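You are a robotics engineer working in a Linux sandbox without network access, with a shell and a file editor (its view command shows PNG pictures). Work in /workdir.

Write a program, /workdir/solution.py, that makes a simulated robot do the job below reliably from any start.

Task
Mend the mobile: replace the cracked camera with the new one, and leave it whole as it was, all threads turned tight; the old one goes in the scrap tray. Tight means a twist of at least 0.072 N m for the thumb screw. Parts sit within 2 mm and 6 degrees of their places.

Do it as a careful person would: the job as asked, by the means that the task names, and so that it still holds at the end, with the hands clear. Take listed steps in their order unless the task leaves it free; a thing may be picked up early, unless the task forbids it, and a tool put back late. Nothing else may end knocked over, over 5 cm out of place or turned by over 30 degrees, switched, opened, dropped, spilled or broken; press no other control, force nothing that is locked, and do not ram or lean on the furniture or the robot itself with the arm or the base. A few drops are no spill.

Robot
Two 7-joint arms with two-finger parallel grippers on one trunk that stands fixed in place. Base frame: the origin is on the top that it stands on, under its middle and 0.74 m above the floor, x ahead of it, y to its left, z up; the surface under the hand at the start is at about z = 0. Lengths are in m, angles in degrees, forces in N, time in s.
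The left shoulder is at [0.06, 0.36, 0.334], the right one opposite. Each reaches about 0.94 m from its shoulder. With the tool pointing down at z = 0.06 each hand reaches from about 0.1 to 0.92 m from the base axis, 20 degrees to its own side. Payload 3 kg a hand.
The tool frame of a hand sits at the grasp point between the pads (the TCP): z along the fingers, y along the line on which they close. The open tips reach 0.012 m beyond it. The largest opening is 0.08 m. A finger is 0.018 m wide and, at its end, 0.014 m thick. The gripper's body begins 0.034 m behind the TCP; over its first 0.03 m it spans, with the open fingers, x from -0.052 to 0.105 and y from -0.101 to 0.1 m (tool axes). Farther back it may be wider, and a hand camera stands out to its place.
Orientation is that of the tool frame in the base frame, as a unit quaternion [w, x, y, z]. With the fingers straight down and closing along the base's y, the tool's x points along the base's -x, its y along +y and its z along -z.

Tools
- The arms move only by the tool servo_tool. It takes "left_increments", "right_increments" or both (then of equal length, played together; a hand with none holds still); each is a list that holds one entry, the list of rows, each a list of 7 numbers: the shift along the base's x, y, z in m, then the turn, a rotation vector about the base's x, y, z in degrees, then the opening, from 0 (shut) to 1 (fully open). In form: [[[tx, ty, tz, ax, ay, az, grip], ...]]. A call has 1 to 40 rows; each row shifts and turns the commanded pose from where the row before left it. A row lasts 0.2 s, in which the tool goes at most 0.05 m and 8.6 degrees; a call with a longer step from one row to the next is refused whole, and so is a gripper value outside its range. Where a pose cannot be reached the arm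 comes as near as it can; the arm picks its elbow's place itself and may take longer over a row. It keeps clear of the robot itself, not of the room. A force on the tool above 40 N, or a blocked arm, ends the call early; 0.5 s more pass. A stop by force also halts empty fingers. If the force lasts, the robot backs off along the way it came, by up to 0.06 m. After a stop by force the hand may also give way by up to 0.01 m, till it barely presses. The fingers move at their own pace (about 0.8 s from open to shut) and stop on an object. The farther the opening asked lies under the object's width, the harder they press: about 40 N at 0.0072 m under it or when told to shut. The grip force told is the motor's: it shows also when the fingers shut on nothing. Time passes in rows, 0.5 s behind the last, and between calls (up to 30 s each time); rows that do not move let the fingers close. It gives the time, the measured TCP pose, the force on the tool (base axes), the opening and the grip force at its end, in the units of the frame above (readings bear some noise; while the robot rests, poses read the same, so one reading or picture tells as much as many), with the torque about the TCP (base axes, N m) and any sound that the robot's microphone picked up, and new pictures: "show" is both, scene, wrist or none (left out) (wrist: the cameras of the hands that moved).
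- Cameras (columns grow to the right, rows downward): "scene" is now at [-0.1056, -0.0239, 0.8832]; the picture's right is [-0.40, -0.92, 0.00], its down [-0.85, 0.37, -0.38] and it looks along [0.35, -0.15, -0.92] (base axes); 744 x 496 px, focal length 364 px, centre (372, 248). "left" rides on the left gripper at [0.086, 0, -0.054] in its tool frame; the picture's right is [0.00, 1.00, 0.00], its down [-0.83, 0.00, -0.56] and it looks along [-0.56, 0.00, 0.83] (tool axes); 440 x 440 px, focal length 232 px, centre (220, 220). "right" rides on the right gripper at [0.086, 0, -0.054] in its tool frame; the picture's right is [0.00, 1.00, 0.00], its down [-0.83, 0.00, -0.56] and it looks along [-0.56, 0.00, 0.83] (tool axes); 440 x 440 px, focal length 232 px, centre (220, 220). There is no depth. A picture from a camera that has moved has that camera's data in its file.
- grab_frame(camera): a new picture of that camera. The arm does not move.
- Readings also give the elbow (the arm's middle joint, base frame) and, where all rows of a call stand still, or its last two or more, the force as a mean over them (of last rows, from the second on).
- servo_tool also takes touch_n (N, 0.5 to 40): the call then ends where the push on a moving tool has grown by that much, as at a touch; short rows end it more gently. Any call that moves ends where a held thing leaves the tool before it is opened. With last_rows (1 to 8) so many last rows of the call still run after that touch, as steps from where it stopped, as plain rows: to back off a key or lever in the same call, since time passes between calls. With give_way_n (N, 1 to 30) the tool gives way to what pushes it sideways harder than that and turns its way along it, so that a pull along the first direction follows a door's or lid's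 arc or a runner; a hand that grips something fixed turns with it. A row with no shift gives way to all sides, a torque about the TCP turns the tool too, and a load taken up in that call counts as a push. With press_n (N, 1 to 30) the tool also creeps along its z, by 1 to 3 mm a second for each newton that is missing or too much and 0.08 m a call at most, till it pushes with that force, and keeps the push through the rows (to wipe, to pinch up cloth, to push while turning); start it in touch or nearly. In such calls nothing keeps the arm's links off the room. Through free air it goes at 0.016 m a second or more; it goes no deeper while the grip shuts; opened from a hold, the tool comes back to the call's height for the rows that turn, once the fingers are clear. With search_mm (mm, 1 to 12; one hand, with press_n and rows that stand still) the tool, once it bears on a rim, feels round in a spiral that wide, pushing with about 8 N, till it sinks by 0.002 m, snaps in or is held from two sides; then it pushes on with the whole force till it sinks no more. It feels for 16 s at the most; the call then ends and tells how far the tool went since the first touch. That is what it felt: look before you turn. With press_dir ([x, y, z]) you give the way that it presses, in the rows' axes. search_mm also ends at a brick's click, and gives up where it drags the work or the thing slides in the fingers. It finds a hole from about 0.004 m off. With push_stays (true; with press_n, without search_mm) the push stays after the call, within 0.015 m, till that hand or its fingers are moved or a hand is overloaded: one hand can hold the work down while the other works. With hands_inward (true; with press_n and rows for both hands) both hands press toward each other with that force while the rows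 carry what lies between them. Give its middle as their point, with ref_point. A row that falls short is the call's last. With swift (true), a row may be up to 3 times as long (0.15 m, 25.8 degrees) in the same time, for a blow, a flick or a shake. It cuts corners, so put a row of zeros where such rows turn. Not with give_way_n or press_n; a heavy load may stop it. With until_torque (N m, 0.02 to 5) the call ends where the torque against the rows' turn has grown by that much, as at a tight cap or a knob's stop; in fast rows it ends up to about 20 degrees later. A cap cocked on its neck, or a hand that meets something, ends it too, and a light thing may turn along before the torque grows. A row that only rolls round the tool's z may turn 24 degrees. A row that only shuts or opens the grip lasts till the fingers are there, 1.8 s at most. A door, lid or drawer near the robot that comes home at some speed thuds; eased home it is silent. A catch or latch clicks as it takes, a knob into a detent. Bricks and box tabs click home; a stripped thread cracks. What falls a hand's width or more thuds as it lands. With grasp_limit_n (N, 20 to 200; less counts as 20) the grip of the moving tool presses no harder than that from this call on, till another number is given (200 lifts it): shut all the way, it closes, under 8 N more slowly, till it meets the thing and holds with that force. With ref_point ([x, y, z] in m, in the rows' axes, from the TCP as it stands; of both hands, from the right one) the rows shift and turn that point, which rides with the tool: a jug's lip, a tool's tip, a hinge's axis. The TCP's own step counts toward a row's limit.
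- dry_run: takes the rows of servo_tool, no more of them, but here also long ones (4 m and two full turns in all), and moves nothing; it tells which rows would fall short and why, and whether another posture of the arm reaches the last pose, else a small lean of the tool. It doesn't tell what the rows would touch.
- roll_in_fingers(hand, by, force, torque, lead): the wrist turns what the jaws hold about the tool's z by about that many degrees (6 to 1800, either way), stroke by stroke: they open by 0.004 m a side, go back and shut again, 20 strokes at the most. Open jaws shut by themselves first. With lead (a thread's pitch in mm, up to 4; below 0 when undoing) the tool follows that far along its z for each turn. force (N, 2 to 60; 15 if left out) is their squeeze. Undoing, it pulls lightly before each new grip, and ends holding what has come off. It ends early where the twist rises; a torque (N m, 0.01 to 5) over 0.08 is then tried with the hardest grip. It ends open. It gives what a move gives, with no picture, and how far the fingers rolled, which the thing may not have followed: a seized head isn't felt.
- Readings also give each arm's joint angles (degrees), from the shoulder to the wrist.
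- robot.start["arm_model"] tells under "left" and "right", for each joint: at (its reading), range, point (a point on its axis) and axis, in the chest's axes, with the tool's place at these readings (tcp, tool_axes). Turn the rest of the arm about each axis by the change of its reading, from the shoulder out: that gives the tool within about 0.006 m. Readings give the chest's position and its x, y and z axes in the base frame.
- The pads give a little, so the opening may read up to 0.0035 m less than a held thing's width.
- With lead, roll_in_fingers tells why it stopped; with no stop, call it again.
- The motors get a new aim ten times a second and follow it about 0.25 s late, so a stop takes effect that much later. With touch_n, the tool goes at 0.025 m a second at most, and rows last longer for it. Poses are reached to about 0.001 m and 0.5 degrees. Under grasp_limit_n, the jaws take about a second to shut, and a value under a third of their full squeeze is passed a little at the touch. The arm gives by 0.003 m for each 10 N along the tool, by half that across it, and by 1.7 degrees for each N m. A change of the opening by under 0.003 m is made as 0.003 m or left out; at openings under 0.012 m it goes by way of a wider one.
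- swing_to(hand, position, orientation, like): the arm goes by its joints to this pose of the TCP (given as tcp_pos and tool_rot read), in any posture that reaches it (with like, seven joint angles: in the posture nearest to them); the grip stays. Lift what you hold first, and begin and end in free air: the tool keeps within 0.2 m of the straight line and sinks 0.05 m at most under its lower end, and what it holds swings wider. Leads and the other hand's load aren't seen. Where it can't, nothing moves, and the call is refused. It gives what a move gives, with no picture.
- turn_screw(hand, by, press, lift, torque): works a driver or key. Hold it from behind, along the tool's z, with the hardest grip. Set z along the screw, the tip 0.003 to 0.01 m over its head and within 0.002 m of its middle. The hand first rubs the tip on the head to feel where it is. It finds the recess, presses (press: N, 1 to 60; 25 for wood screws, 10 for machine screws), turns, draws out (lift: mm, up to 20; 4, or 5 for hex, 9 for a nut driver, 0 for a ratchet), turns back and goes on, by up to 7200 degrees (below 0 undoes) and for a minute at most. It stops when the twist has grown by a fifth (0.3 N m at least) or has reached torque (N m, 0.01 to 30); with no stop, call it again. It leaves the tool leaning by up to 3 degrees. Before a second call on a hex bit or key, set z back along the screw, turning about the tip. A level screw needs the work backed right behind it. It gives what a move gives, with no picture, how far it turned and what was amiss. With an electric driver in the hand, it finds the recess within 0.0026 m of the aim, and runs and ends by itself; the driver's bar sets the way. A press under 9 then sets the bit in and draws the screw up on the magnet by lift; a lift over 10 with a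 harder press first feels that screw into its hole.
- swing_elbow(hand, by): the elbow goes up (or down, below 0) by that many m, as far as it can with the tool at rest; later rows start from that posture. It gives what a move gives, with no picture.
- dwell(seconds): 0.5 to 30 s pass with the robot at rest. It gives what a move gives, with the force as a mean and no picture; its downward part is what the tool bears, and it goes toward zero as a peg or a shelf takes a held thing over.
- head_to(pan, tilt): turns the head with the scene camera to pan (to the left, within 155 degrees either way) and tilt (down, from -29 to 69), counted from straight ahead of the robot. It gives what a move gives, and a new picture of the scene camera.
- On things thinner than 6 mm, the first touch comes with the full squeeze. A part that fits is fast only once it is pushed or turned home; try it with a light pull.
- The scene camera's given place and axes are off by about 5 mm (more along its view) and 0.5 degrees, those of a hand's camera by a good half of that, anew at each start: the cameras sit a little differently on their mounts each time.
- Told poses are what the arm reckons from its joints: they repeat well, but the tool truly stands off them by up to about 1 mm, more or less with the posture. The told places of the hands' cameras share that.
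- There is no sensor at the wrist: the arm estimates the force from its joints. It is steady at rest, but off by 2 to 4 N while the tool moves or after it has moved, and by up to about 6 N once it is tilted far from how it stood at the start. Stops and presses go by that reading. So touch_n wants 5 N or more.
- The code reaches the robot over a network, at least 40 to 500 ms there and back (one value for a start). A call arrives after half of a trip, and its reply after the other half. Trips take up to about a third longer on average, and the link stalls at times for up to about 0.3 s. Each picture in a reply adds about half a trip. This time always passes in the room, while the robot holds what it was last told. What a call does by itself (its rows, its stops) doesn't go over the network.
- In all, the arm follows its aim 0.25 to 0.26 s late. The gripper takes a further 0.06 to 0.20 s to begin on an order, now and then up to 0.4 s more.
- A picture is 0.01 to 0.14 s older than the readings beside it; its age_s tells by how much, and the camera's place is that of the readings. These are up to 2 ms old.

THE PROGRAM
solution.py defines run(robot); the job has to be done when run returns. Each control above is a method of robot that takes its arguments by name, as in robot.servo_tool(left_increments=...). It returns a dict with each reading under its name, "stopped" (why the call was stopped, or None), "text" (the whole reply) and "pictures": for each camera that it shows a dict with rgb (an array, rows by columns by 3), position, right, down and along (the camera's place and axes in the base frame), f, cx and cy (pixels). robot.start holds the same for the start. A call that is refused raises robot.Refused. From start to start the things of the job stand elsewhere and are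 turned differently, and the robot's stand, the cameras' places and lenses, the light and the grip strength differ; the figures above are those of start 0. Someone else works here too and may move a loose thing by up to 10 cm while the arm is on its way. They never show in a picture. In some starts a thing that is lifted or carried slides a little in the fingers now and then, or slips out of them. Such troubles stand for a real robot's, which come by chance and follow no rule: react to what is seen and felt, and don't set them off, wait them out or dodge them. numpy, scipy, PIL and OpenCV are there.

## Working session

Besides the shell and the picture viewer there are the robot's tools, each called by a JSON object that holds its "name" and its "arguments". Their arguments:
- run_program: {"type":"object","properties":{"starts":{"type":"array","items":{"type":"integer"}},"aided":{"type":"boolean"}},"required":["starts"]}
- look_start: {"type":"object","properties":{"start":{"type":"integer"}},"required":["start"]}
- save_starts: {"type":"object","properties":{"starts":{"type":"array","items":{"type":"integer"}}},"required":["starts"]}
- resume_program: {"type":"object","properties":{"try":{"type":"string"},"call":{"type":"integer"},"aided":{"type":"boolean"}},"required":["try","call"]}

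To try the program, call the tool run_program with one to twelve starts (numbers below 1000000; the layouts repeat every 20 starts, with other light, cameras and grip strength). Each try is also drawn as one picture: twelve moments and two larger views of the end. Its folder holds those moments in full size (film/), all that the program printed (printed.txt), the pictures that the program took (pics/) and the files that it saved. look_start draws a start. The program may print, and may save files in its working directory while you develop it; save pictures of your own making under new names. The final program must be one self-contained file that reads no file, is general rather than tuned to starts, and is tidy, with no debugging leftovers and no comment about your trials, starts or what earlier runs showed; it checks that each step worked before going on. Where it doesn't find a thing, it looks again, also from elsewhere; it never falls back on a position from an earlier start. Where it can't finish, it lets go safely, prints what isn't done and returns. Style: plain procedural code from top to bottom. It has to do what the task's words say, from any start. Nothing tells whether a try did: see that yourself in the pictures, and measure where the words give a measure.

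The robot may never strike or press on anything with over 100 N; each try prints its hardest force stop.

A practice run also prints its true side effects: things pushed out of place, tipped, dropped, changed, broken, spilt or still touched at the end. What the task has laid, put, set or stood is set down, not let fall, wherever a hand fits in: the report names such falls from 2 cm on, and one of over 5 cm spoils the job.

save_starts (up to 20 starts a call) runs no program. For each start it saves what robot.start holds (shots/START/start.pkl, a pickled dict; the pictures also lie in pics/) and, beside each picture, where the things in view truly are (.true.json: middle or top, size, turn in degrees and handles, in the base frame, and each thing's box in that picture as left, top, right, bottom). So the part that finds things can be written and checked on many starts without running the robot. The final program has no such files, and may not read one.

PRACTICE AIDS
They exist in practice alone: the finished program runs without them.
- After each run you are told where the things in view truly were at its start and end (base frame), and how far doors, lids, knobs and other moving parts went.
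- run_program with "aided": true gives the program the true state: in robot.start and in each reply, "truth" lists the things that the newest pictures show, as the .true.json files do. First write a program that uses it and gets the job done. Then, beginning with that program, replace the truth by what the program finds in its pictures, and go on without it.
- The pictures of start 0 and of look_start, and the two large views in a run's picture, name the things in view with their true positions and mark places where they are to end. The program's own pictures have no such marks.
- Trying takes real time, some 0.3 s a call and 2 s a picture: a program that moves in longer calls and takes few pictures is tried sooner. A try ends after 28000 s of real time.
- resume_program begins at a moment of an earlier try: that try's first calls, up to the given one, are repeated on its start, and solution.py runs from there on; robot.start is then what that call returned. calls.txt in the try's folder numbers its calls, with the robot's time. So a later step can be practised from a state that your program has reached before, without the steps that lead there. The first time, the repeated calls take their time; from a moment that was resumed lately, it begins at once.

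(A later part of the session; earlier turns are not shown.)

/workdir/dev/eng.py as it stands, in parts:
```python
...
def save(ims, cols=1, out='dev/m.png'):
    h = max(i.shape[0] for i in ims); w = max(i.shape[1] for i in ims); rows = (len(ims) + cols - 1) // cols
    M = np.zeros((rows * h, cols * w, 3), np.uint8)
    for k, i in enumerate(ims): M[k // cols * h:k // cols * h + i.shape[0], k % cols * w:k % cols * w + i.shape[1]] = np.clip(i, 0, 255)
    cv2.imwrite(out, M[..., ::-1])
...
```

```bash
cd /workdir && sed -n 420,860p solution.py
```

```text
        return (np.r_[values[:3] / 1000, np.radians(values[3:6])],
                level(cover, COVER_Z) @ frame(values[6] / 1000, values[7] / 1000, 0, values[8]))

    def misfits(values):
        mount, pose = unpacked(values)
        return np.concatenate([misfit(dict(view, mount=mount), pose, edges) for view, edges in zip(views, found)]
                              + [2 * values[3:6]])

    result = least_squares(misfits, np.zeros(9), loss='soft_l1', f_scale=0.5)
    return unpacked(result.x) if np.median(abs(result.fun)) < 0.6 else None


# ---------------------------------------------------------------- moving

def make_arm(robot, side):
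    sign = 1 if side == 'right' else -1
    arm = dict(robot=robot, side=side, sign=sign, shoulder=frame(0.06, -0.36 * sign),
               home=frame(0.45, -0.36, 0.45) if side == 'right' else frame(0.42, 0.48, 0.45),
               parked=False, grip=1.0, mount=np.zeros(6), load=None, in_hand=None)
    read(arm, robot.start)
    return arm


def read(arm, reply):
    """Takes over a reply's readings, and returns why the call was stopped."""
    w, x, y, z = reply[arm['side'] + '_tool_rot']
    arm['pose'] = frame(*reply[arm['side'] + '_tcp_pos'])
    arm['pose'][:3, :3] = Rotation.from_quat([x, y, z, w]).as_matrix() @ TOOL_TO_HAND
    arm['width'] = reply[arm['side'] + '_gripper_width']
    return reply.get('stopped')


def look(arm):
    read(arm, arm['robot'].dwell(seconds=0.5))
    picture = arm['robot'].grab_frame(camera=arm['side'])['pictures'][arm['side']]
    return make_view(picture, arm['pose'][:3, 3], arm['mount'])


def servo(arm, rows, **options):
    """Plays rows. True if nothing stopped them."""
    rows = [[float(value) for value in row] for row in rows]
    for first in range(0, len(rows), 40):
        increments = {arm['side'] + '_increments': [rows[first:first + 40]]}
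        arm['grip'] = rows[first:first + 40][-1][6]
        if read(arm, arm['robot'].servo_tool(**increments, **options)):
            return False
    return True


def set_grip(arm, grip, **options):
    servo(arm, [[0, 0, 0, 0, 0, 0, grip]], **options)


def grips(arm, thing):
    return -0.003 < arm['width'] - thing['width'] < 0.002


def bearing(arm, hand):
    x, y = hand[:2, 3] - arm['shoulder'][:2, 3]
    return np.degrees(np.arctan2(y, x))


def easy_yaw(arm, hand):
    """The heading of a hand at this place with its wrist in the middle of its range."""
    return bearing(arm, hand) + 45 * arm['sign']


def wrist_yaw(arm, hand):
    """A hand's heading, counted the way round that the wrist can turn."""
    return easy_yaw(arm, hand) + wrapped(yaw_of(hand) - easy_yaw(arm, hand))


def move(arm, goal, grip=None, pace=0.04, **options):
    """Moves the hand straight to a pose, at most pace m a row. True if it got there."""
    start, grip = arm['pose'], arm['grip'] if grip is None else grip
    yaws = np.array([wrist_yaw(arm, start), wrist_yaw(arm, goal)])
    leans = np.array([Rotation.from_matrix((frame(yaw=-yaw_of(pose)) @ pose)[:3, :3]).as_rotvec(degrees=True)
                      for pose in (start, goal)])
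    way = goal[:3, 3] - start[:3, 3]
    turn = abs(yaws[1] - yaws[0]) + np.linalg.norm(leans[1] - leans[0])
    count = int(max(np.linalg.norm(way) / pace, turn / 8)) + 1
    rows, gone, heading = [], np.zeros(3), Rotation.from_matrix(start[:3, :3])
    for part in np.arange(1, count + 1) / count:
        wanted = (Rotation.from_euler('z', yaws @ [1 - part, part], degrees=True)
                  * Rotation.from_rotvec([1 - part, part] @ leans, degrees=True))
        shift = np.round(part * way - gone, 4)
        spin = np.round((wanted * heading.inv()).as_rotvec(degrees=True), 1)
        gone, heading = gone + shift, Rotation.from_rotvec(spin, degrees=True) * heading
        rows.append([*shift, *spin, grip])
    return servo(arm, rows, **options) and close_to(arm['pose'], goal, 0.005, 3)


def reach(arm, goal, grip=None):
    """A move through free air, which has to succeed."""
    if not (move(arm, goal, grip) or move(arm, goal, grip, pace=0.02)):
        raise Unfinished(f"the {arm['side']} hand does not get to {np.round(goal[:3, 3], 3)}")


def rise_to(arm, z):
    if arm['pose'][2, 3] < z - 0.003:
        reach(arm, raised(arm['pose'], z - arm['pose'][2, 3]))


def swing(arm, goal):
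    """Swings the arm to a pose in free air, in a posture with its elbow up."""
    rise_to(arm, SWING_Z - 0.05)
    x, y, z, w = Rotation.from_matrix(goal[:3, :3] @ TOOL_TO_HAND).as_quat().tolist()
    shoulder = float(arm['sign'] * bearing(arm, goal))
    posture = [shoulder, -10, 0, 145, 0, 45, float(shoulder - arm['sign'] * wrist_yaw(arm, goal))]
    read(arm, arm['robot'].swing_to(hand=arm['side'], position=goal[:3, 3].tolist(), orientation=[w, x, y, z],
                                    like=posture))
    arm['parked'] = False
    if not close_to(arm['pose'], goal, 0.005, 3):
        reach(arm, goal)


def park(arm):
    if not arm['parked']:
        swing(arm, arm['home'])
        arm['parked'] = True


def travel(job, arm, goal, grip=None):
    """Takes a hand over all that lies on the mat to a pose; the other arm makes room first."""
    park(job['left'] if arm is job['right'] else job['right'])
    if arm['parked'] or goal[2, 3] >= SWING_Z:
        swing(arm, level(goal, SWING_Z))
    if apart(arm['pose'], goal) > 0.01 or abs(wrapped(yaw_of(goal) - yaw_of(arm['pose']))) > 15:
        rise_to(arm, TRAVEL_Z)
        if goal[2, 3] < TRAVEL_Z:
            reach(arm, raised(goal, TRAVEL_Z - goal[2, 3]), grip)
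    reach(arm, goal, grip)


def arm_for(job, place):
    """The arm to use at a place: the one that is out, if the place is neither too near nor too far for it."""
    def awkwardness(arm):
        distance = apart(arm['shoulder'], place)
        return arm['load'] is None, max(0.31 - distance, distance - 0.78, 0), arm['parked']
    return min(job['left'], job['right'], key=awkwardness)


def handiness(job, arm, hand):
    """Higher for a pose with room round the hand and little twist in the wrist."""
    outline = placed(hand, HAND_OUTLINE)[:, :2]
    room = min([np.linalg.norm(outline - centre, axis=1).min() - radius for centre, radius in ROBOT_COLUMNS]
               + [job['back'] - outline[:, 0].max(), 0.04])
    twist = abs(wrist_yaw(arm, hand) - easy_yaw(arm, hand))
    return room - 0.0001 * twist - (twist > 145)


def finger_room(job, hand, opening):
    """How far the open fingers of a hand stay from what is known to lie about."""
    corners = [(x, side * (0.04 * opening + y), -FINGER_TIP)
               for x in (-0.009, 0, 0.009) for y in (0, 0.007, 0.014) for side in (-1, 1)]
    corners = placed(hand, corners)
    mobile = job['mobile']
    boxes = [(mobile @ frame(z=-0.013), 0.073, 0.036), (mobile @ frame(BATTERY_X, 0, BATTERY_Z), 0.027, 0.019),
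             (mobile @ frame(SCREW_X), 0.0052, 0.0052), (mobile @ frame(-SCREW_X), 0.0052, 0.0052),
             (job['cover'], 0.066, 0.029), (level(job['scrap tray'], TRAY_RIM_Z), 0.05, 0.037)]
    room = 1.0
    for top, half_x, half_y in boxes:
        x, y, z = placed(np.linalg.inv(top), corners).T
        room = min(room, np.max([abs(x) - half_x, abs(y) - half_y, z], axis=0).min())
    return room


# ---------------------------------------------------------------- finding and handling things

def look_over(job, place, turn=0):
    """A view of a place from above, or None if the hand does not get there."""
    arm = arm_for(job, place)
    hands = [frame(*place[:2, 3], SEARCH_Z, yaw) for yaw in range(0, 360, 15)]
    try:
        travel(job, arm, max(hands, key=lambda hand: handiness(job, arm, hand)) @ frame(yaw=turn),
               None if arm['load'] else 1.0)
    except (Unfinished, job['robot'].Refused):
        return None
    return look(arm)


def search_grid(job, last):
    """Places all over the mat, the nearest to where a thing was seen last first."""
    grid = [frame(job['mobile'][0, 3] + x, job['mobile'][1, 3] + y)
            for x in (-0.08, 0.08) for y in (-0.28, -0.14, 0, 0.14, 0.28)]
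    return sorted(grid, key=lambda place: apart(place, last))


def seek(job, thing):
    """Finds a thing: first where it was seen last, then from all over the mat. Returns it as it lies."""
    last = job[thing['name']]
    tumbled = [dict(thing, **way) for way in (ON_ITS_SIDE, UPSIDE_DOWN) if 'face' in thing]
    views = []
    for place, turn in [(last, 0), (last, 80)] + [(place, 0) for place in search_grid(job, last)]:
        view = look_over(job, place, turn)
        pose = view and spot(view, thing, place)
        if pose is not None:
            job[thing['name']] = pose
            return thing
        views += [(view, place)] if view else []
    for view, place in views:
        for shape in tumbled:
            pose = spot(view, shape, place)
            if pose is not None and not (thing is NEW_CAMERA and apart(pose, job['cracked camera']) < 0.015):
                job[thing['name']] = pose
                return shape
    raise Unfinished(f"the {thing['name']} is nowhere to be seen")


def find_near(view, thing, pose, share=None):
    """The pose of a thing that should be about there, or None."""
    found = match(view, thing, round_about(pose), share)
    return None if found is None else turned_like(found, pose, thing['period'])


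def resting(view, thing, pose):
    """A measured pose made exact, where it is that of a camera that lies flat on a known surface."""
    tops = np.array([0, MAT_Z, COVER_Z + POCKET_Z - NEW_CAMERA['height']]) + thing['height']
    top = tops[abs(tops - pose[2, 3]).argmin()]
    if thing is COVER or tilt_of(pose) > 8 or abs(top - pose[2, 3]) > 0.003:
        return pose
    return fit(view, thing, level(pose, top), FLAT)[0]


def hand_poses(job, thing):
    """The poses in which a hand can take a thing. A small one is taken from straight above, however it leans."""
    pose = job[thing['name']]
    if thing is not COVER:
        pose = level(pose @ frame(z=-thing['height'] / 2), pose[2, 3])
    return [pose @ frame(z=thing['grip_z'], yaw=yaw) for yaw in range(0, 360, min(thing['period'], 180))]


def hover(job, arm, thing):
    """Takes the open hand just over a thing, turned so that it has the most room to take it."""
    def merit(hand):
        room = 0 if thing is COVER else min(finger_room(job, hand, thing['opening']), 0.004)
        return handiness(job, arm, hand) + 10 * room

    travel(job, arm, max(hand_poses(job, thing), key=merit) @ frame(z=thing['hover']), thing['opening'])


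def inspect(job, arm, thing):
    """Lines the open hand up just over a thing and measures its pose from there. False if it is gone."""
    for _ in range(3):
        aim = job[thing['name']]
        hover(job, arm, thing)
        view = look(arm)
        pose = find_near(view, thing, aim)
        if pose is None:
            return False
        job[thing['name']] = resting(view, thing, pose)
        if close_to(job[thing['name']], aim, 0.004, 8):
            break
    return True


def take(job, arm, thing):
    """Takes the thing under the hand and lifts it clear. True if it is in the hand."""
    hand = min(hand_poses(job, thing), key=lambda hand: abs(wrapped(yaw_of(hand) - yaw_of(arm['pose']))))
    reach(arm, hand @ frame(z=0.02))
    move(arm, hand, pace=0.004, touch_n=9)
    if close_to(arm['pose'], hand, 0.007, 3):
        set_grip(arm, 0, grasp_limit_n=30)
    if arm['grip'] > 0 or not grips(arm, thing):
        release(arm, thing)
        return False
    pose = job[thing['name']] if thing['period'] == 360 else hand @ frame(z=-thing['grip_z'])
    x, _, z = (np.linalg.inv(arm['pose']) @ pose)[:3, 3]
    arm['load'], arm['in_hand'] = thing, frame(x, 0, z, 180 * round((yaw_of(pose) - yaw_of(hand)) / 180))
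    lowest = placed(pose, thing['edges'][:, :3])[:, 2].min() - thing['height']
    move(arm, raised(arm['pose'], max(CARRY_Z - lowest, 0.008)), pace=0.005)
    return check_load(job, arm)


def check_load(job, arm):
    """False if the held thing has left the fingers. The cover can swivel in them, so its seat is measured anew."""
    thing = arm['load']
    read(arm, arm['robot'].dwell(seconds=0.5))
    expected = job[thing['name']] = arm['pose'] @ arm['in_hand']
    if not grips(arm, thing):
        arm['load'] = None
        return False
    pose = find_near(look(arm), thing, expected, share=0.55) if thing is COVER else None
    if pose is not None:
        arm['in_hand'] = np.linalg.inv(arm['pose']) @ pose
    return True


def carry(job, arm, goal):
    """Carries the held thing, upright and low, till it hangs over a goal. False if it was lost."""
    over = level(goal, max(CARRY_Z + arm['load']['height'], goal[2, 3] + 0.017))
    for _ in range(4):
        move(arm, over @ np.linalg.inv(arm['in_hand']), pace=0.02)
        if not check_load(job, arm):
            return False
        if close_to(arm['pose'] @ arm['in_hand'], over, 0.002, 2):
            return True
    raise Unfinished(f"the {arm['load']['name']} cannot be brought to its place")


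def set_down(job, arm, goal):
    """Carries the held thing to a goal, lowers it till it touches and lets go. False if it was lost on the way."""
    thing = arm['load']
    if not carry(job, arm, goal):
        return False
    hand = goal @ np.linalg.inv(arm['in_hand'])
    move(arm, raised(hand, arm['pose'][2, 3] - hand[2, 3] - 0.002))
    move(arm, raised(hand, -0.008), pace=0.0015, touch_n=7)
    job[thing['name']], held = arm['pose'] @ arm['in_hand'], grips(arm, thing)
    release(arm, thing)
    return held


def release(arm, thing):
    set_grip(arm, thing['opening'])
    arm['load'] = None
    move(arm, arm['pose'] @ frame(z=thing['hover']), pace=0.015)


def line_up(arm, goal, marks):
    """Brings these marks of the held thing right over their places at a goal.

    The arm's joints stick and jump, so it is nudged by half of what is amiss till it stands right.
    """
    for tolerance in np.linspace(0.00025, 0.0007, 60):
        off = placed(arm['pose'] @ arm['in_hand'], marks) - placed(goal, marks)
        lined_up = np.linalg.norm(off[:, :2], axis=1).max() < tolerance and abs(off[:, 2]).max() < 0.001
        if lined_up or not grips(arm, arm['load']):
            return
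        move(arm, halfway(arm['pose'], goal @ np.linalg.inv(arm['in_hand'])))


def fingertips_on(spot, lean):
    """The pose of a hand that leans toward a spot's x by this angle and just touches the ground there."""
    return spot @ frame(z=FINGER_WIDTH / 2 * abs(np.sin(np.radians(lean))), pitch=lean) @ frame(z=FINGER_TIP)


def take_leaning(job, arm, thing, spot, lean):
    """Grips the small thing that rests on a spot with the fingertips of a leaning hand."""
    hand = fingertips_on(spot @ frame(0.002), lean)
    travel(job, arm, level(spot, TRAVEL_Z), thing['opening'])
    reach(arm, raised(hand, 0.025))
    move(arm, hand, pace=0.003, touch_n=7)
    set_grip(arm, 0, grasp_limit_n=30)
    arm['load'] = thing


def let_go_leaning(arm, hand):
    """Lowers a leaning hand to a pose or till it touches, opens it and sets it upright again."""
    move(arm, hand, pace=0.0015, touch_n=7)
    release(arm, arm['load'])
    reach(arm, level(arm['pose'], TRAVEL_Z + 0.02))


def roll_over(job, arm, thing, spot, back):
    """Rolls a small thing over its edge toward a spot's x, taking it with the hand leaning so far back."""
    take_leaning(job, arm, thing, spot, -back)
    hand = fingertips_on(spot, 44)
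    reach(arm, raised(arm['pose'], 0.012))
    reach(arm, raised(hand, 0.012))
    let_go_leaning(arm, hand)


# ---------------------------------------------------------------- the screws

def look_at_screw(job, side, yaw):
    """Looks from over a screw's hole. Updates the mobile's pose; returns the head's height over the cover, or None."""
    arm, closed = job['right'], False
    for z, turn in ((TRAVEL_Z, 0), (TRAVEL_Z + 0.015, 90)):
        hole = job['mobile'] @ frame(side * SCREW_X)
        travel(job, arm, frame(*hole[:2, 3], z, yaw + turn), SCREW['opening'])
        view = look(arm)
        cover = find_near(view, COVER, job['mobile'], share=0.5)
        if cover is None or not is_closed(cover):
            continue
        job['mobile'] = job['cover'] = level(cover, COVER_Z)
        closed = True
        heads = [fit(view, SCREW, cover @ frame(side * SCREW_X, 0, height, yaw + turn - yaw_of(cover)), SCREW['free'])
                 for height in np.arange(0.008, 0.018, 0.0015)]
        head, seen = max(heads, key=lambda result: result[1])
        if seen >= 0.55:
            return head[2, 3] - cover[2, 3]
    if not closed:
        raise Unfinished('the cover is not seen closed on the mobile')
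    return None


def is_closed(cover):
    return abs(cover[2, 3] - COVER_Z) < 0.001 and tilt_of(cover) < 1.2


def hole_offsets(cover, model):
    """How far the two screw holes of the cover lie from where another pose of it has them."""
    return placed(cover, HOLES) - placed(model, HOLES)


def screw_yaw(job):
    """The heading, across the mobile, from which a screw is looked at."""
    return yaw_of(turned_like(job['mobile'] @ frame(yaw=90), frame(), 180))


def straddle_screw(job, side, height, way):
    """Puts the open fingers round a head of this height, with the wrist wound up for strokes that way."""
    if height is None:
        raise Unfinished('a thumb screw is not seen in its hole')
    arm, hole = job['right'], job['mobile'] @ frame(side * SCREW_X)
    hand = frame(*hole[:2, 3], COVER_Z + max(height + 0.0045, 0.013), easy_yaw(arm, hole) - 132 * way)
    travel(job, arm, level(hand, TRAVEL_Z), SCREW['opening'])
    reach(arm, raised(hand, 0.014))
    if not move(arm, hand, pace=0.004, touch_n=9):
        raise Unfinished('the fingers do not get round a thumb screw')


def strokes(arm, count, way, squeeze):
    """Turns a screw by strokes of 264 degrees, out (1) or in (-1), with the hand following its pitch."""
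    for _ in range(count):
        follows = arm['pose'][2, 3] > COVER_Z + 0.0135 if way < 0 else arm['pose'][2, 3] < COVER_Z + 0.0175
        climbs = np.diff(np.round(follows * way * PITCH / 15 * np.arange(12), 4))
        rows = ([[0, 0, 0, 0, 0, 0, 0]] + [[0, 0, climb, 0, 0, 24 * way, 0] for climb in climbs]
                + [[0, 0, 0, 0, 0, 0, SCREW['opening']]] + [[0, 0, 0, 0, 0, -24 * way, SCREW['opening']]] * 11)
        if not servo(arm, rows, grasp_limit_n=squeeze):
            set_grip(arm, SCREW['opening'])
            return


def comes_free(job):
    """Lifts the screw between the fingers a little, and sees whether the mobile stays behind."""
    arm = job['right']
    set_grip(arm, 0, grasp_limit_n=20)
    down, held = arm['pose'], grips(arm, SCREW)
    move(arm, raised(down, 0.0025), pace=0.001)
    cover = find_near(look(arm), COVER, job['cover'], share=0.45)
    move(arm, down, pace=0.001)
    set_grip(arm, SCREW['opening'])
    return held and cover is not None and hole_offsets(cover, job['cover'])[:, 2].max() < 0.001


def undo_screws(job):
    """Turns both screws out of their threads. They stay in the cover's holes, where they cannot get lost."""
    arm = job['right']
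    for side in (-1, 1):
```

```bash
cd /workdir && sed -n 860,1330p solution.py
```

```text
    for side in (-1, 1):
        for count in (9, 3, 3, 6):
            height = look_at_screw(job, side, screw_yaw(job))
            straddle_screw(job, side, height, 1)
            strokes(arm, count, 1, 200)
            if comes_free(job):
                break
        else:
            raise Unfinished('a thumb screw does not come out of its thread')


def free_caught_screws(job):
    """Frees the screws of a cover that has dropped onto the mobile.

    A screw that its thread has only just caught has to go in a little before it comes out.
    """
    arm = job['right']
    for side, off in zip((-1, 1), hole_offsets(turned_like(job['cover'], job['mobile'], 180), job['mobile'])):
        if np.linalg.norm(off[:2]) > 0.0025 or off[2] > 0.007:
            continue
        for _ in range(TRIES):
            straddle_screw(job, side, HEAD_HEIGHT + THREAD_LENGTH, 0)
            servo(arm, [[0, 0, 0, 0, 0, 0, 0]] + [[0, 0, 0, 0, 0, turn, 0] for turn in [-24] * 4 + [0] + [24] * 8],
                  grasp_limit_n=20)
            if comes_free(job):
                break
        else:
            raise Unfinished('a thumb screw does not come out of its thread')


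def seek_screw(job, side):
    """Finds the screw that is missing from a hole, and looks again from right over it. Returns it as it lies."""
    other, last = job['mobile'] @ frame(-side * SCREW_X), job['thumb screw']
    for place in [last] + search_grid(job, last):
        for _ in range(2):
            views = [look_over(job, place, turn) for turn in (0, 80)]
            found = all(views) and spot_screw(views, place, other)
            if not found:
                break
            screw, job['thumb screw'] = found
            if apart(job['thumb screw'], place) < 0.025:
                return screw
            place = job['thumb screw']
    raise Unfinished('a thumb screw has left its hole and is not seen on the cover or on the mat')


def lay_out_screw(job, screw, stage):
    """Carries a loose screw to the stage, and heads it as nearly that way as the wrist allows."""
    arm = arm_for(job, job['thumb screw'])
    hover(job, arm, screw)
    if take(job, arm, screw):
        rise_to(arm, TRAVEL_Z - 0.01)
        goal = raised(stage, screw['height'])
        yaw = max(range(-180, 180, 15), key=lambda yaw: -0.001 * abs(yaw)
                  + handiness(job, arm, goal @ frame(yaw=yaw) @ np.linalg.inv(arm['in_hand'])))
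        set_down(job, arm, goal @ frame(yaw=yaw))


def stand_in_hole(job, arm, screw, spot):
    """Takes a screw whose tip points at its hole, turns it upright with the hand and puts it in."""
    take_leaning(job, arm, screw, spot, -32)
    x, _, z = (np.linalg.inv(arm['pose']) @ raised(spot, screw['height'] / 2))[:3, 3]
    lean = Rotation.from_matrix(arm['pose'][:3, :3]).as_euler('ZYX', degrees=True)[1]
    arm['in_hand'] = frame(x, 0, z, pitch=screw['pitch'] - lean) @ frame(z=HEAD_HEIGHT / 2)
    heading = turned_like(job['mobile'], spot, 180)
    reach(arm, raised(arm['pose'], 0.015))
    reach(arm, heading @ frame(SCREW_X, 0, SCREW_LENGTH + 0.006) @ np.linalg.inv(arm['in_hand']))
    view = look(arm)
    cover = find_near(view, COVER, job['mobile'], share=0.5)
    head = match(view, dict(SCREW, free=('x', 'y')), [arm['pose'] @ arm['in_hand']], share=0.5)
    if cover is not None and head is not None:
        heading, arm['in_hand'] = turned_like(cover, spot, 180), np.linalg.inv(arm['pose']) @ head
    line_up(arm, level(heading @ frame(SCREW_X), COVER_Z + SCREW_LENGTH + 0.003), [[0, 0, -SCREW_LENGTH]])
    let_go_leaning(arm, raised(arm['pose'], -0.0065))


def put_back_screws(job):
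    """Puts a screw that has jumped out back in its hole. It is turned upright on the cover, by the farther arm."""
    for side in (-1, 1):
        job['thumb screw'] = job['mobile'] @ frame(side * SCREW_X)
        arm = job['right' if job['thumb screw'][1, 3] > job['mobile'][1, 3] else 'left']
        for _ in range(2 * TRIES):
            if look_at_screw(job, side, screw_yaw(job)) is not None:
                break
            screw = seek_screw(job, side)
            stage = job['mobile'] @ frame(yaw=90 - 90 * side)
            spot = turned_like(raised(job['thumb screw'], -screw['height']), stage, screw['period'])
            if not close_to(spot, stage, 0.008, 20):
                lay_out_screw(job, screw, stage)
            elif screw['pitch'] == -180:
                roll_over(job, arm, screw, spot, 32)
            else:
                stand_in_hole(job, arm, screw, spot)
        else:
            raise Unfinished('a thumb screw does not get back into its hole')


def tighten(arm):
    """Turns the screw between the fingers till it takes the twist, then once more till the pads slip on it."""
    reply = arm['robot'].roll_in_fingers(hand=arm['side'], by=720, force=20, torque=TWIST, lead=1000 * PITCH)
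    arm['grip'] = SCREW['opening']
    if 'rose to the torque' not in (read(arm, reply) or ''):
        return False
    servo(arm, [[0, 0, 0, 0, 0, 0, 0]] + [[0, 0, 0, 0, 0, -8, 0]] * 4 + [[0, 0, 0, 0, 0, 0, SCREW['opening']]],
          grasp_limit_n=28)
    return True


def do_up_screws(job):
    arm = job['right']
    for side in (1, -1):
        height = look_at_screw(job, side, screw_yaw(job))
        for _ in range(TRIES):
            straddle_screw(job, side, height, -1)
            depth = np.clip(height - HEAD_HEIGHT + 0.001, 0, THREAD_LENGTH + 0.0002)
            strokes(arm, int(depth / PITCH * 360 / 264), -1, 20)
            tight = tighten(arm)
            height = look_at_screw(job, side, screw_yaw(job))
            if tight and height is not None and height < HEAD_HEIGHT + 0.001:
                break
        else:
            raise Unfinished('a thumb screw does not get tight')


# ---------------------------------------------------------------- the steps of the job

def survey(job):
    """Finds the mat and the mobile with the head, and gauges both hand cameras on the mobile's cover."""
    for arm in (job['left'], job['right']):
        rise_to(arm, 0.36)
    for arm in (job['left'], job['right']):
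        park(arm)
    for pan, tilt in ((0, 66), (-30, 62), (30, 62), (0, 50)):
        view = make_view(job['robot'].head_to(pan=pan, tilt=tilt)['pictures']['scene'])
        mats = patches(view, is_teal, frame(0.35, 0, MAT_Z), 0.06)
        covers = patches(view, is_yellow, level(mats[0][0], COVER_Z), 0.003) if mats else []
        if covers:
            break
    else:
        raise Unfinished('the mobile is not seen on a work mat')
    mat, length, width = mats[0]
    corners = placed(mat, [[x * length, y * width, 0] for x in (-0.5, 0.5) for y in (-0.5, 0.5)])
    job['back'] = corners[:, 0].max() + 0.04
    job['cover'] = covers[0][0]
    tray = spot(view, TRAY, mat)
    job['scrap tray'] = mat if tray is None else tray
    specks = [pose for pose, length, _ in patches(view, lambda rgb: ~is_teal(rgb), level(mat, 0.019), 0.00015)
              if length < 0.035]
    job['new camera'] = specks[0] if specks else mat
    for arm in (job['left'], job['right']):
        gauge_camera(job, arm)
    job['cracked camera'] = job['mobile'] @ frame(POCKET_X, 0, POCKET_Z)


def gauge_camera(job, arm):
    """Looks at the cover from four sides to learn just how a hand's camera sits on its mount."""
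    for z in (SEARCH_Z, SEARCH_Z + 0.04, SEARCH_Z + 0.08):
        travel(job, arm, frame(*job['cover'][:2, 3], z), 1.0)
        views = [look(arm)]
        cover = spot(views[0], COVER, job['cover'])
        if cover is None:
            continue
        for yaw, height, shift in ((80, 0.08, -0.015), (160, 0.07, 0.04), (230, 0.1, 0.02)):
            travel(job, arm, frame(*cover[:2, 3], height, yaw * arm['sign']) @ frame(shift))
            views.append(look(arm))
        result = calibrate(views, cover)
        if result is not None:
            arm['mount'], job['cover'] = result
            job['mobile'] = job['cover']
            return
    raise Unfinished(f"the {arm['side']} hand's camera does not see the mobile well")


def free_spot(job):
    """A bare place on the mat for the cover and the fingers round it, if possible on the side away from the tray."""
    arm, mobile, size = job['right'], job['mobile'], 0.002
    away = 1 if job['scrap tray'][1, 3] <= mobile[1, 3] else -1
    for side, margin in ((away, 0.018), (away, 0.006), (-away, 0.006)):
        middle = frame(0, 0.17 * side) @ level(mobile, MAT_Z)
        travel(job, arm, frame(middle[0, 3] + 0.03, middle[1, 3], SWING_Z), 1.0)
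        view = look(arm)
        rgb, points, inside = from_above(view, view['rgb'], middle, 90, size)
        bare = cv2.medianBlur(np.uint8(inside & is_teal(rgb)), 3)
        footprint = np.ones((int((0.108 + 2 * margin) / size), int((0.132 + 2 * margin) / size)), np.uint8)
        spots = points[cv2.erode(bare, footprint, borderValue=0) > 0]
        spots = spots[spots[:, 0] < job['back'] - 0.13]
        spots = spots[np.linalg.norm(spots - arm['shoulder'][:3, 3], axis=1) > 0.31]
        if len(spots):
            x, y, _ = spots[np.linalg.norm(spots - middle[:3, 3], axis=1).argmin()]
            return frame(x, y, MAT_Z + COVER['height'], yaw_of(mobile))
    raise Unfinished('there is no room on the mat for the cover')


def locate_cover(job):
    """Finds the cover and leaves the right hand over it."""
    for _ in range(TRIES):
        seek(job, COVER)
        if inspect(job, job['right'], COVER):
            return
    raise Unfinished('the cover does not stay in sight')


def lies_on_mat(cover):
    return abs(cover[2, 3] - MAT_Z - COVER['height']) < 0.002 and tilt_of(cover) < 2


def take_off_cover(job):
    arm = job['right']
    for _ in range(TRIES):
        goal = free_spot(job)
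        locate_cover(job)
        if take(job, arm, COVER):
            set_down(job, arm, goal)
        locate_cover(job)
        if lies_on_mat(job['cover']):
            return
        free_caught_screws(job)
    raise Unfinished('the cover does not get onto the mat')


def look_inside(job, arm, first=(0.09, 0.03)):
    """Looks into the open mobile, first with the hand at this height and shift, and updates its pose."""
    for z, shift in (first, (0.11, 0.02), (0.11, 0.05)):
        hands = [level(job['mobile'] @ frame(yaw=yaw) @ frame(shift), z) for yaw in (0, 180)]
        travel(job, arm, max(hands, key=lambda hand: handiness(job, arm, hand)), 1.0)
        view = look(arm)
        mobile = match(view, OPEN_MOBILE, [job['mobile']])
        if mobile is not None:
            exact, seen = fit(view, POSTS, mobile, FLAT)
            job['mobile'] = exact if seen > 0.7 else mobile
            return
    raise Unfinished('the open mobile does not look as it should')


def put_in_tray(job, arm):
    """Sets the held camera down in the middle of the tray, once the tray is seen to be still there."""
    for _ in range(TRIES):
        middle = raised(job['scrap tray'], arm['load']['height'])
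        yaw = max(range(0, 360, 15),
                  key=lambda yaw: handiness(job, arm, middle @ frame(yaw=yaw)) + 0.015 * abs(np.sin(np.radians(yaw))))
        if not carry(job, arm, middle @ frame(yaw=yaw)):
            return
        if shows_tray(look(arm), job['scrap tray'], arm['pose']):
            set_down(job, arm, middle @ frame(yaw=yaw))
            return
        seek(job, TRAY)
    raise Unfinished('the scrap tray does not stay in sight')


def scrap_old_camera(job):
    park(job['right'])
    for _ in range(TRIES + 1):
        camera = seek(job, OLD_CAMERA)
        seek(job, TRAY)
        x, y, _ = placed(np.linalg.inv(job['scrap tray']), job['cracked camera'][:3, 3])
        if abs(x) < 0.042 and abs(y) < 0.03:
            return
        arm = arm_for(job, job['cracked camera'])
        if inspect(job, arm, camera) and take(job, arm, camera):
            put_in_tray(job, arm)
    raise Unfinished('the cracked camera does not get into the tray')


def roll_camera(job, arm):
    """Rolls the held camera till its lens is up: on the battery, where a leaning hand is above all else."""
    camera = arm['load']
    stage = turned_like(job['mobile'] @ frame(BATTERY_X, 0, BATTERY_Z), frame(yaw=90 * arm['sign']), 180)
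    if not set_down(job, arm, raised(stage, camera['height'])):
        return
    for rolls in (1, 2) if camera['height'] == ON_ITS_SIDE['height'] else (2,):
        for _ in range(rolls):
            roll_over(job, arm, camera, stage, 24)
            stage = stage @ frame(0.004)
        job['new camera'] = raised(stage, NEW_CAMERA['height'])
        if inspect(job, arm, NEW_CAMERA):
            return


def spot_beside(job, arm):
    """A bare place on the mat beside the mobile, for the held camera."""
    goals = [level(job['mobile'] @ frame(x, y, 0, yaw), MAT_Z + NEW_CAMERA['height'])
             for y in (-0.075, 0.075) for x in (0, 0.03) for yaw in (0, 180)]
    return max(goals, key=lambda goal: min(finger_room(job, goal, NEW_CAMERA['opening']), 0.01)
               + 0.1 * handiness(job, arm, goal))


def seat_new_camera(job):
    """Puts the new camera in its pocket. One that is not flat on the mat is first set down there."""
    for _ in range(2 * TRIES):
        camera = seek(job, NEW_CAMERA)
        arm = arm_for(job, job['new camera'])
        look_inside(job, arm)
        if not inspect(job, arm, camera):
            continue
        pose, pocket = job['new camera'], job['mobile'] @ frame(POCKET_X, 0, POCKET_Z)
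        if camera is NEW_CAMERA and close_to(turned_like(pose, pocket, 90), pocket, 0.0015, 5):
            return
        if not take(job, arm, camera):
            continue
        if camera is not NEW_CAMERA:
            roll_camera(job, arm)
        elif tilt_of(pose) < 0.1 and pose[2, 3] < 0.02:
            set_down(job, arm, max(pocket, pocket @ frame(yaw=180), key=lambda goal: handiness(job, arm, goal)))
        else:
            set_down(job, arm, spot_beside(job, arm))
    raise Unfinished('the new camera does not go into its pocket')


def lower_cover(job, arm):
    """Lines the held cover's screws up just over their threads, and lets it settle on the mobile from there.

    A thread pulls a screw into line as it catches it, and flings it out if the cover cannot follow.
    The screws have play in their holes, so what is lined up lies halfway between screws and holes.
    """
    goal = raised(job['mobile'], HANGING_Z)
    if not carry(job, arm, goal):
        return
    move(arm, raised(goal, 0.004) @ np.linalg.inv(arm['in_hand']), pace=0.005)
    if not check_load(job, arm):
        return
    view, cover = look(arm), arm['pose'] @ arm['in_hand']
    heads = [fit(view, SCREW, cover @ frame(x, 0, HEAD_HEIGHT), ('x', 'y')) for x, _, _ in HOLES]
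    a, b = [(seen > 0.4) * np.clip((np.linalg.inv(cover) @ head)[1, 3], -0.001, 0.001) / 2 for head, seen in heads]
    arm['in_hand'] = arm['in_hand'] @ frame(y=(a + b) / 2, yaw=np.degrees((b - a) / (2 * SCREW_X)))
    line_up(arm, goal, HOLES)
    job['cover'] = job['mobile']
    release(arm, COVER)


def put_on_cover(job):
    arm = job['right']
    for _ in range(TRIES):
        look_inside(job, arm, (COVER_Z + HANGING_Z + 0.005, 0))
        locate_cover(job)
        if take(job, arm, COVER):
            lower_cover(job, arm)
        locate_cover(job)
        if is_closed(job['cover']) and close_to(job['cover'], job['mobile'], 0.003, 3):
            job['mobile'] = job['cover'] = level(job['cover'], COVER_Z)
            return
        if not lies_on_mat(job['cover']):
            free_caught_screws(job)
            take_off_cover(job)
        seat_new_camera(job)
    raise Unfinished('the cover does not sit down on the mobile')


def withdraw(arm):
    """Sets down what a hand still holds, and takes the hand out of the way."""
    if arm['load'] is not None:
        move(arm, raised(arm['pose'], 0.015 - arm['pose'][2, 3]), pace=0.002, touch_n=7)
        release(arm, arm['load'])
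    elif arm['grip'] == 0:
        set_grip(arm, SCREW['opening'])
    park(arm)


def run(robot):
    job = dict(robot=robot, left=make_arm(robot, 'left'), right=make_arm(robot, 'right'))
    steps = [('find the mobile', survey),
             ('undo the screws', undo_screws),
             ('take off the cover', take_off_cover),
             ('put the cracked camera in the scrap tray', scrap_old_camera),
             ('seat the new camera', seat_new_camera),
             ('put on the cover', put_on_cover),
             ('have both screws in their holes', put_back_screws),
             ('tighten the screws', do_up_screws)]
    for done, (_, step) in enumerate(steps):
        try:
            step(job)
        except (Unfinished, robot.Refused) as reason:
            print(f"Stopped because {reason}. Not done: {', '.join(name for name, _ in steps[done:])}.")
            break
    else:
        print('The mobile is mended.')
    for arm in (job['left'], job['right']):
        try:
            withdraw(arm)
        except (Unfinished, robot.Refused) as reason:
            print(f"The {arm['side']} hand is not back in its place: {reason}.")
```

{"name": "run_program", "arguments": {"starts": [64,65,66,72,74,75], "aided": false}}

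```text
start 64: the program ran to its end; ended at 617 s after 279 calls; force stops 0; side effects: none; picture: runs/049_start64/film.png
truly, at the start (base frame, m): new camera middle [0.2, -0.007, 0.013], turned 50.0 degrees; yellow back cover middle [0.295, 0.08, 0.023], turned -90.0 degrees; scrap top [0.375, -0.14, 0.01], turned -90.0 degrees; scrap tray middle [0.375, -0.14, 0.017], turned -90.0 degrees; rugged mobile leaflet middle [0.576, 0.094, 0.133], turned -89.0 degrees
truly, at the end (base frame, m): thick phone battery middle [0.295, 0.099, 0.021], turned -90.0 degrees; new camera middle [0.295, 0.047, 0.022], turned 90.0 degrees; yellow back cover middle [0.295, 0.08, 0.023], turned -90.0 degrees; cracked camera middle [0.375, -0.141, 0.017], turned -30.0 degrees; scrap top [0.375, -0.14, 0.01], turned -90.0 degrees
The mobile is mended.

start 65: the program ran to its end; ended at 625 s after 287 calls; force stops 0; side effects: none; picture: runs/049_start65/film.png
truly, at the start (base frame, m): new camera middle [0.204, -0.112, 0.013], turned -80.0 degrees; yellow back cover middle [0.295, 0.03, 0.023], turned -90.0 degrees; scrap top [0.375, -0.19, 0.01], turned -90.0 degrees; scrap tray middle [0.375, -0.19, 0.017], turned -90.0 degrees; rugged mobile leaflet middle [0.588, 0.023, 0.133], turned -90.0 degrees; teal work mat middle [0.31, 0.03, 0.008], turned -90.0 degrees; rugged mobile middle [0.295, 0.03, 0.018], turned -90.0 degrees
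truly, at the end (base frame, m): thick phone battery middle [0.295, 0.047, 0.021], turned -91.0 degrees; new camera middle [0.295, -0.004, 0.022], turned -91.0 degrees; yellow back cover middle [0.295, 0.029, 0.023], turned -91.0 degrees; thumb screw middle [0.294, -0.026, 0.032], turned 89.0 degrees; cracked camera middle [0.376, -0.19, 0.017], turned -30.0 degrees; scrap top [0.375, -0.19, 0.01], turned -90.0 degrees
The mobile is mended.

start 66: the program ran to its end; ended at 604 s after 267 calls; force stops 0; side effects: none; picture: runs/049_start66/film.png
truly, at the start (base frame, m): new camera middle [0.241, -0.153, 0.013], turned 150.0 degrees; yellow back cover middle [0.295, 0.03, 0.023], turned -90.0 degrees; scrap top [0.375, -0.19, 0.01], turned -90.0 degrees; rugged mobile leaflet middle [0.584, 0.068, 0.133], turned -92.0 degrees; scrap tray middle [0.375, -0.19, 0.017], turned -90.0 degrees; teal work mat middle [0.31, 0.03, 0.008], turned -90.0 degrees
truly, at the end (base frame, m): thick phone battery middle [0.296, 0.048, 0.021], turned -91.0 degrees; new camera middle [0.295, -0.003, 0.022], turned 179.0 degrees; yellow back cover middle [0.295, 0.03, 0.023], turned -91.0 degrees; cracked camera middle [0.375, -0.19, 0.017], turned -15.0 degrees; scrap top [0.375, -0.19, 0.01], turned -90.0 degrees
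The mobile is mended.

start 72: the program ran to its end; ended at 736 s after 279 calls; force stops 0; side effects: none; picture: runs/049_start72/film.png
truly, at the start (base frame, m): new camera middle [0.283, -0.002, 0.013], turned -99.0 degrees; yellow back cover middle [0.345, 0.03, 0.023], turned -90.0 degrees; thumb screw middle [0.345, 0.086, 0.032], turned -90.0 degrees; thumb screw middle [0.345, -0.025, 0.032], turned -90.0 degrees; scrap top [0.351, -0.202, 0.01], turned 165.0 degrees; rugged mobile leaflet middle [0.63, 0.032, 0.133], turned -91.0 degrees; scrap tray middle [0.351, -0.202, 0.017], turned 165.0 degrees; teal work mat middle [0.36, 0.03, 0.008], turned -90.0 degrees; rugged mobile middle [0.345, 0.03, 0.018], turned -90.0 degrees
truly, at the end (base frame, m): thick phone battery middle [0.346, 0.048, 0.021], turned -91.0 degrees; new camera middle [0.345, -0.003, 0.022], turned -1.0 degrees; yellow back cover middle [0.345, 0.03, 0.023], turned -91.0 degrees; thumb screw middle [0.346, 0.086, 0.032], turned 111.0 degrees; thumb screw middle [0.344, -0.025, 0.032], turned 95.0 degrees; cracked camera middle [0.351, -0.201, 0.017], turned -106.0 degrees; scrap top [0.351, -0.202, 0.01], turned 165.0 degrees
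The mobile is mended.

start 74: the program ran to its end; ended at 623 s after 295 calls; force stops 0; side effects: none; picture: runs/049_start74/film.png
truly, at the start (base frame, m): new camera middle [0.175, -0.141, 0.013], turned -33.0 degrees; yellow back cover middle [0.295, 0.03, 0.023], turned -90.0 degrees; scrap top [0.259, -0.134, 0.01], turned 74.0 degrees; rugged mobile leaflet middle [0.573, 0.042, 0.133], turned -90.0 degrees; scrap tray middle [0.259, -0.134, 0.017], turned 74.0 degrees
truly, at the end (base frame, m): thick phone battery middle [0.295, 0.048, 0.021], turned -91.0 degrees; new camera middle [0.295, -0.003, 0.022], turned -1.0 degrees; yellow back cover middle [0.295, 0.03, 0.023], turned -91.0 degrees; thumb screw middle [0.294, -0.025, 0.032], turned 99.0 degrees; cracked camera middle [0.259, -0.134, 0.017], turned -166.0 degrees; scrap top [0.259, -0.134, 0.01], turned 74.0 degrees
The mobile is mended.

start 75: the program ran to its end; ended at 636 s after 280 calls; force stops 0; side effects: none; picture: runs/049_start75/film.png
truly, at the start (base frame, m): new camera middle [0.301, -0.1, 0.013], turned 69.0 degrees; yellow back cover middle [0.345, 0.03, 0.023], turned -90.0 degrees; thumb screw middle [0.345, 0.086, 0.032], turned -90.0 degrees; thumb screw middle [0.345, -0.025, 0.032], turned -90.0 degrees; scrap top [0.323, -0.206, 0.01], turned -150.0 degrees; rugged mobile leaflet middle [0.627, 0.046, 0.133], turned -89.0 degrees; teal work mat middle [0.36, 0.03, 0.008], turned -90.0 degrees; rugged mobile middle [0.345, 0.03, 0.018], turned -90.0 degrees; scrap tray middle [0.323, -0.206, 0.017], turned -150.0 degrees
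truly, at the end (base frame, m): thick phone battery middle [0.346, 0.047, 0.021], turned -91.0 degrees; new camera middle [0.345, -0.004, 0.022], turned 90.0 degrees; yellow back cover middle [0.345, 0.029, 0.023], turned -91.0 degrees; thumb screw middle [0.346, 0.085, 0.032], turned 101.0 degrees; thumb screw middle [0.344, -0.026, 0.032], turned 83.0 degrees; cracked camera middle [0.323, -0.208, 0.017], turned -90.0 degrees; scrap top [0.323, -0.206, 0.01], turned -150.0 degrees
The mobile is mended.
```

View /workdir/runs/049_start64/film.png

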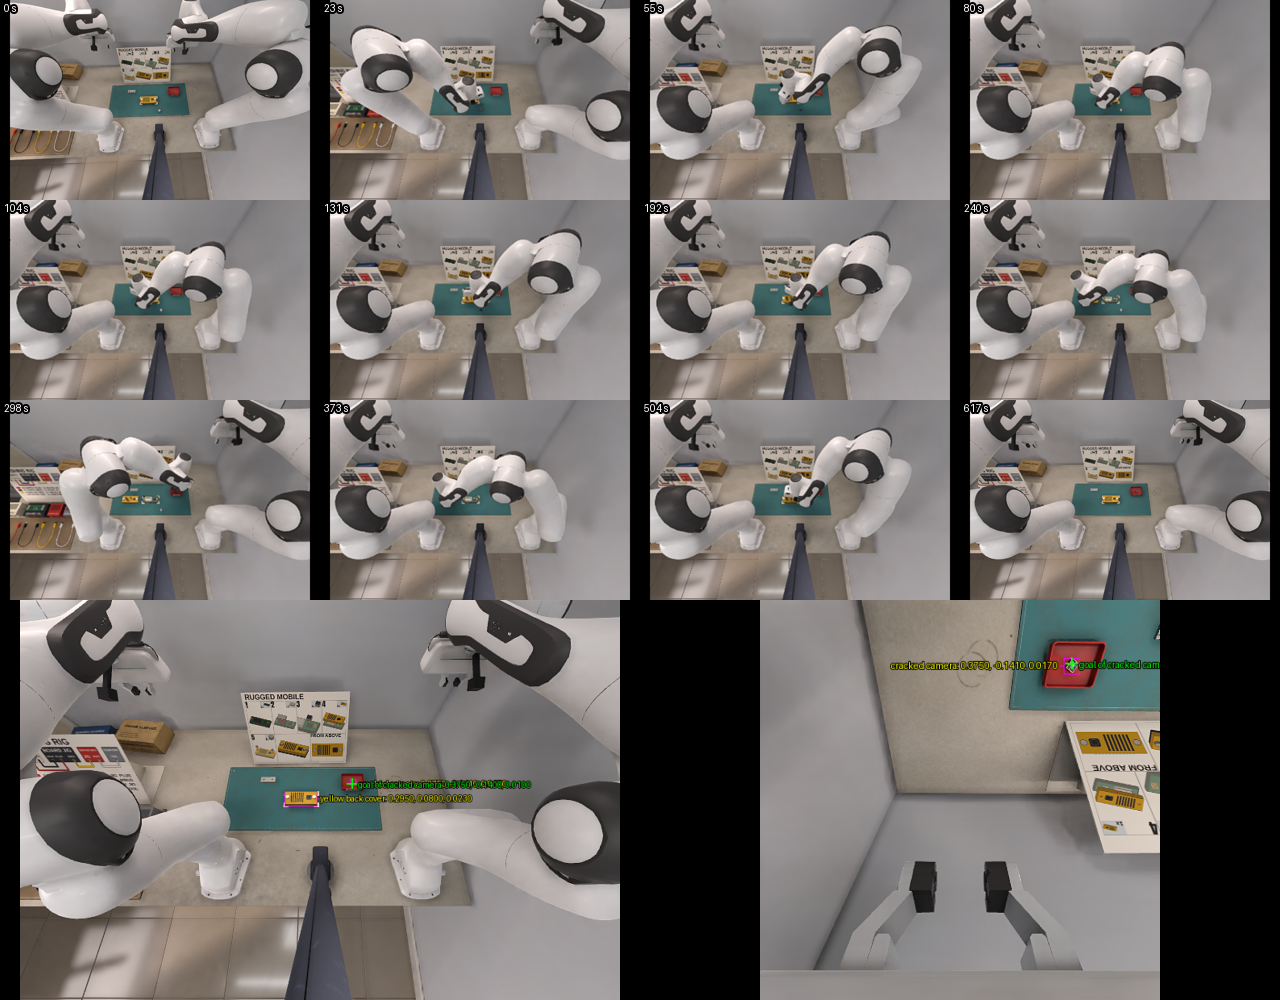

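```bash
cd /workdir && ls runs/049_start64 runs/049_start64/film && ls runs/049_start64/pics | tail -8 && tail -22 runs/049_start64/calls.txt | cut -c1-260; cat dev/sum.sh
```

```text
runs/049_start64:
calls.txt
film
film.png
pics
printed.txt
solution.py

runs/049_start64/film:
00_0s.png
01_23s.png
02_55s.png
03_80s.png
04_104s.png
05_131s.png
06_192s.png
07_240s.png
08_298s.png
09_373s.png
10_504s.png
11_617s.png
279_right.json
279_right.png
299_right.json
299_right.png
302_right.json
302_right.png
322_right.json
322_right.png
258 515.6 s servo_tool
259 516.7 s dwell
260 516.9 s grab_frame
261 525.1 s servo_tool
262 526.0 s servo_tool
263 527.5 s servo_tool
264 533.7 s servo_tool
265 540.0 s servo_tool
266 546.1 s servo_tool
267 552.3 s servo_tool
268 558.6 s servo_tool
269 565.0 s servo_tool
270 571.4 s servo_tool
271 577.9 s servo_tool
272 601.6 s roll_in_fingers
273 604.3 s servo_tool
274 605.2 s servo_tool
275 610.4 s servo_tool
276 611.6 s dwell
277 611.8 s grab_frame
278 614.3 s servo_tool
279 617.2 s swing_to
#!/bin/sh
# short digest of runs
for d in "$@"; do echo "=== $d"; grep -v "^ *[0-9.]*   #" $d/trace.txt | grep -E "= calibrate|= look_at_screw|= comes_free False|check_load \(False|inspect \(False|set_down \(False|release cover|= spot_screw| None [01]|shows_tray \(np.False|free_spot" | cut -c1-170; grep '!!' $d/trace.txt | grep -v "set_down" | sed 's/J \[[^]]*\]//' | cut -c1-210; done
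```

```bash
cd /workdir && cat > dev/endsheet.py <<'EOF'
import sys,glob,os
from PIL import Image, ImageDraw
runs=sys.argv[1:]
W=420;H=260
sheet=Image.new('RGB',(W*3,H*((len(runs)*2+2)//3)))
k=0
for r in runs:
    ps=sorted(glob.glob(r+'/pics/*_right.png'),key=lambda p:int(os.path.basename(p).split('_')[0]))
    for p in (ps[-3],ps[-1]):
        im=Image.open(p).convert('RGB').crop((115,150,325,280)).resize((W,H),Image.LANCZOS)
        ImageDraw.Draw(im).text((4,4),r.split('/')[-1]+' '+os.path.basename(p),fill=(255,255,255))
        sheet.paste(im,((k%3)*W,(k//3)*H));k+=1
sheet.save('dev/m.png')
EOF
python3 dev/endsheet.py runs/049_*; for d in runs/049_*; do echo $d $(grep -c roll_in_fingers $d/calls.txt) $(cat $d/printed.txt); done
```

```text
runs/049_start64 2 The mobile is mended.
runs/049_start65 2 The mobile is mended.
runs/049_start66 2 The mobile is mended.
runs/049_start72 2 The mobile is mended.
runs/049_start74 2 The mobile is mended.
runs/049_start75 2 The mobile is mended.
```

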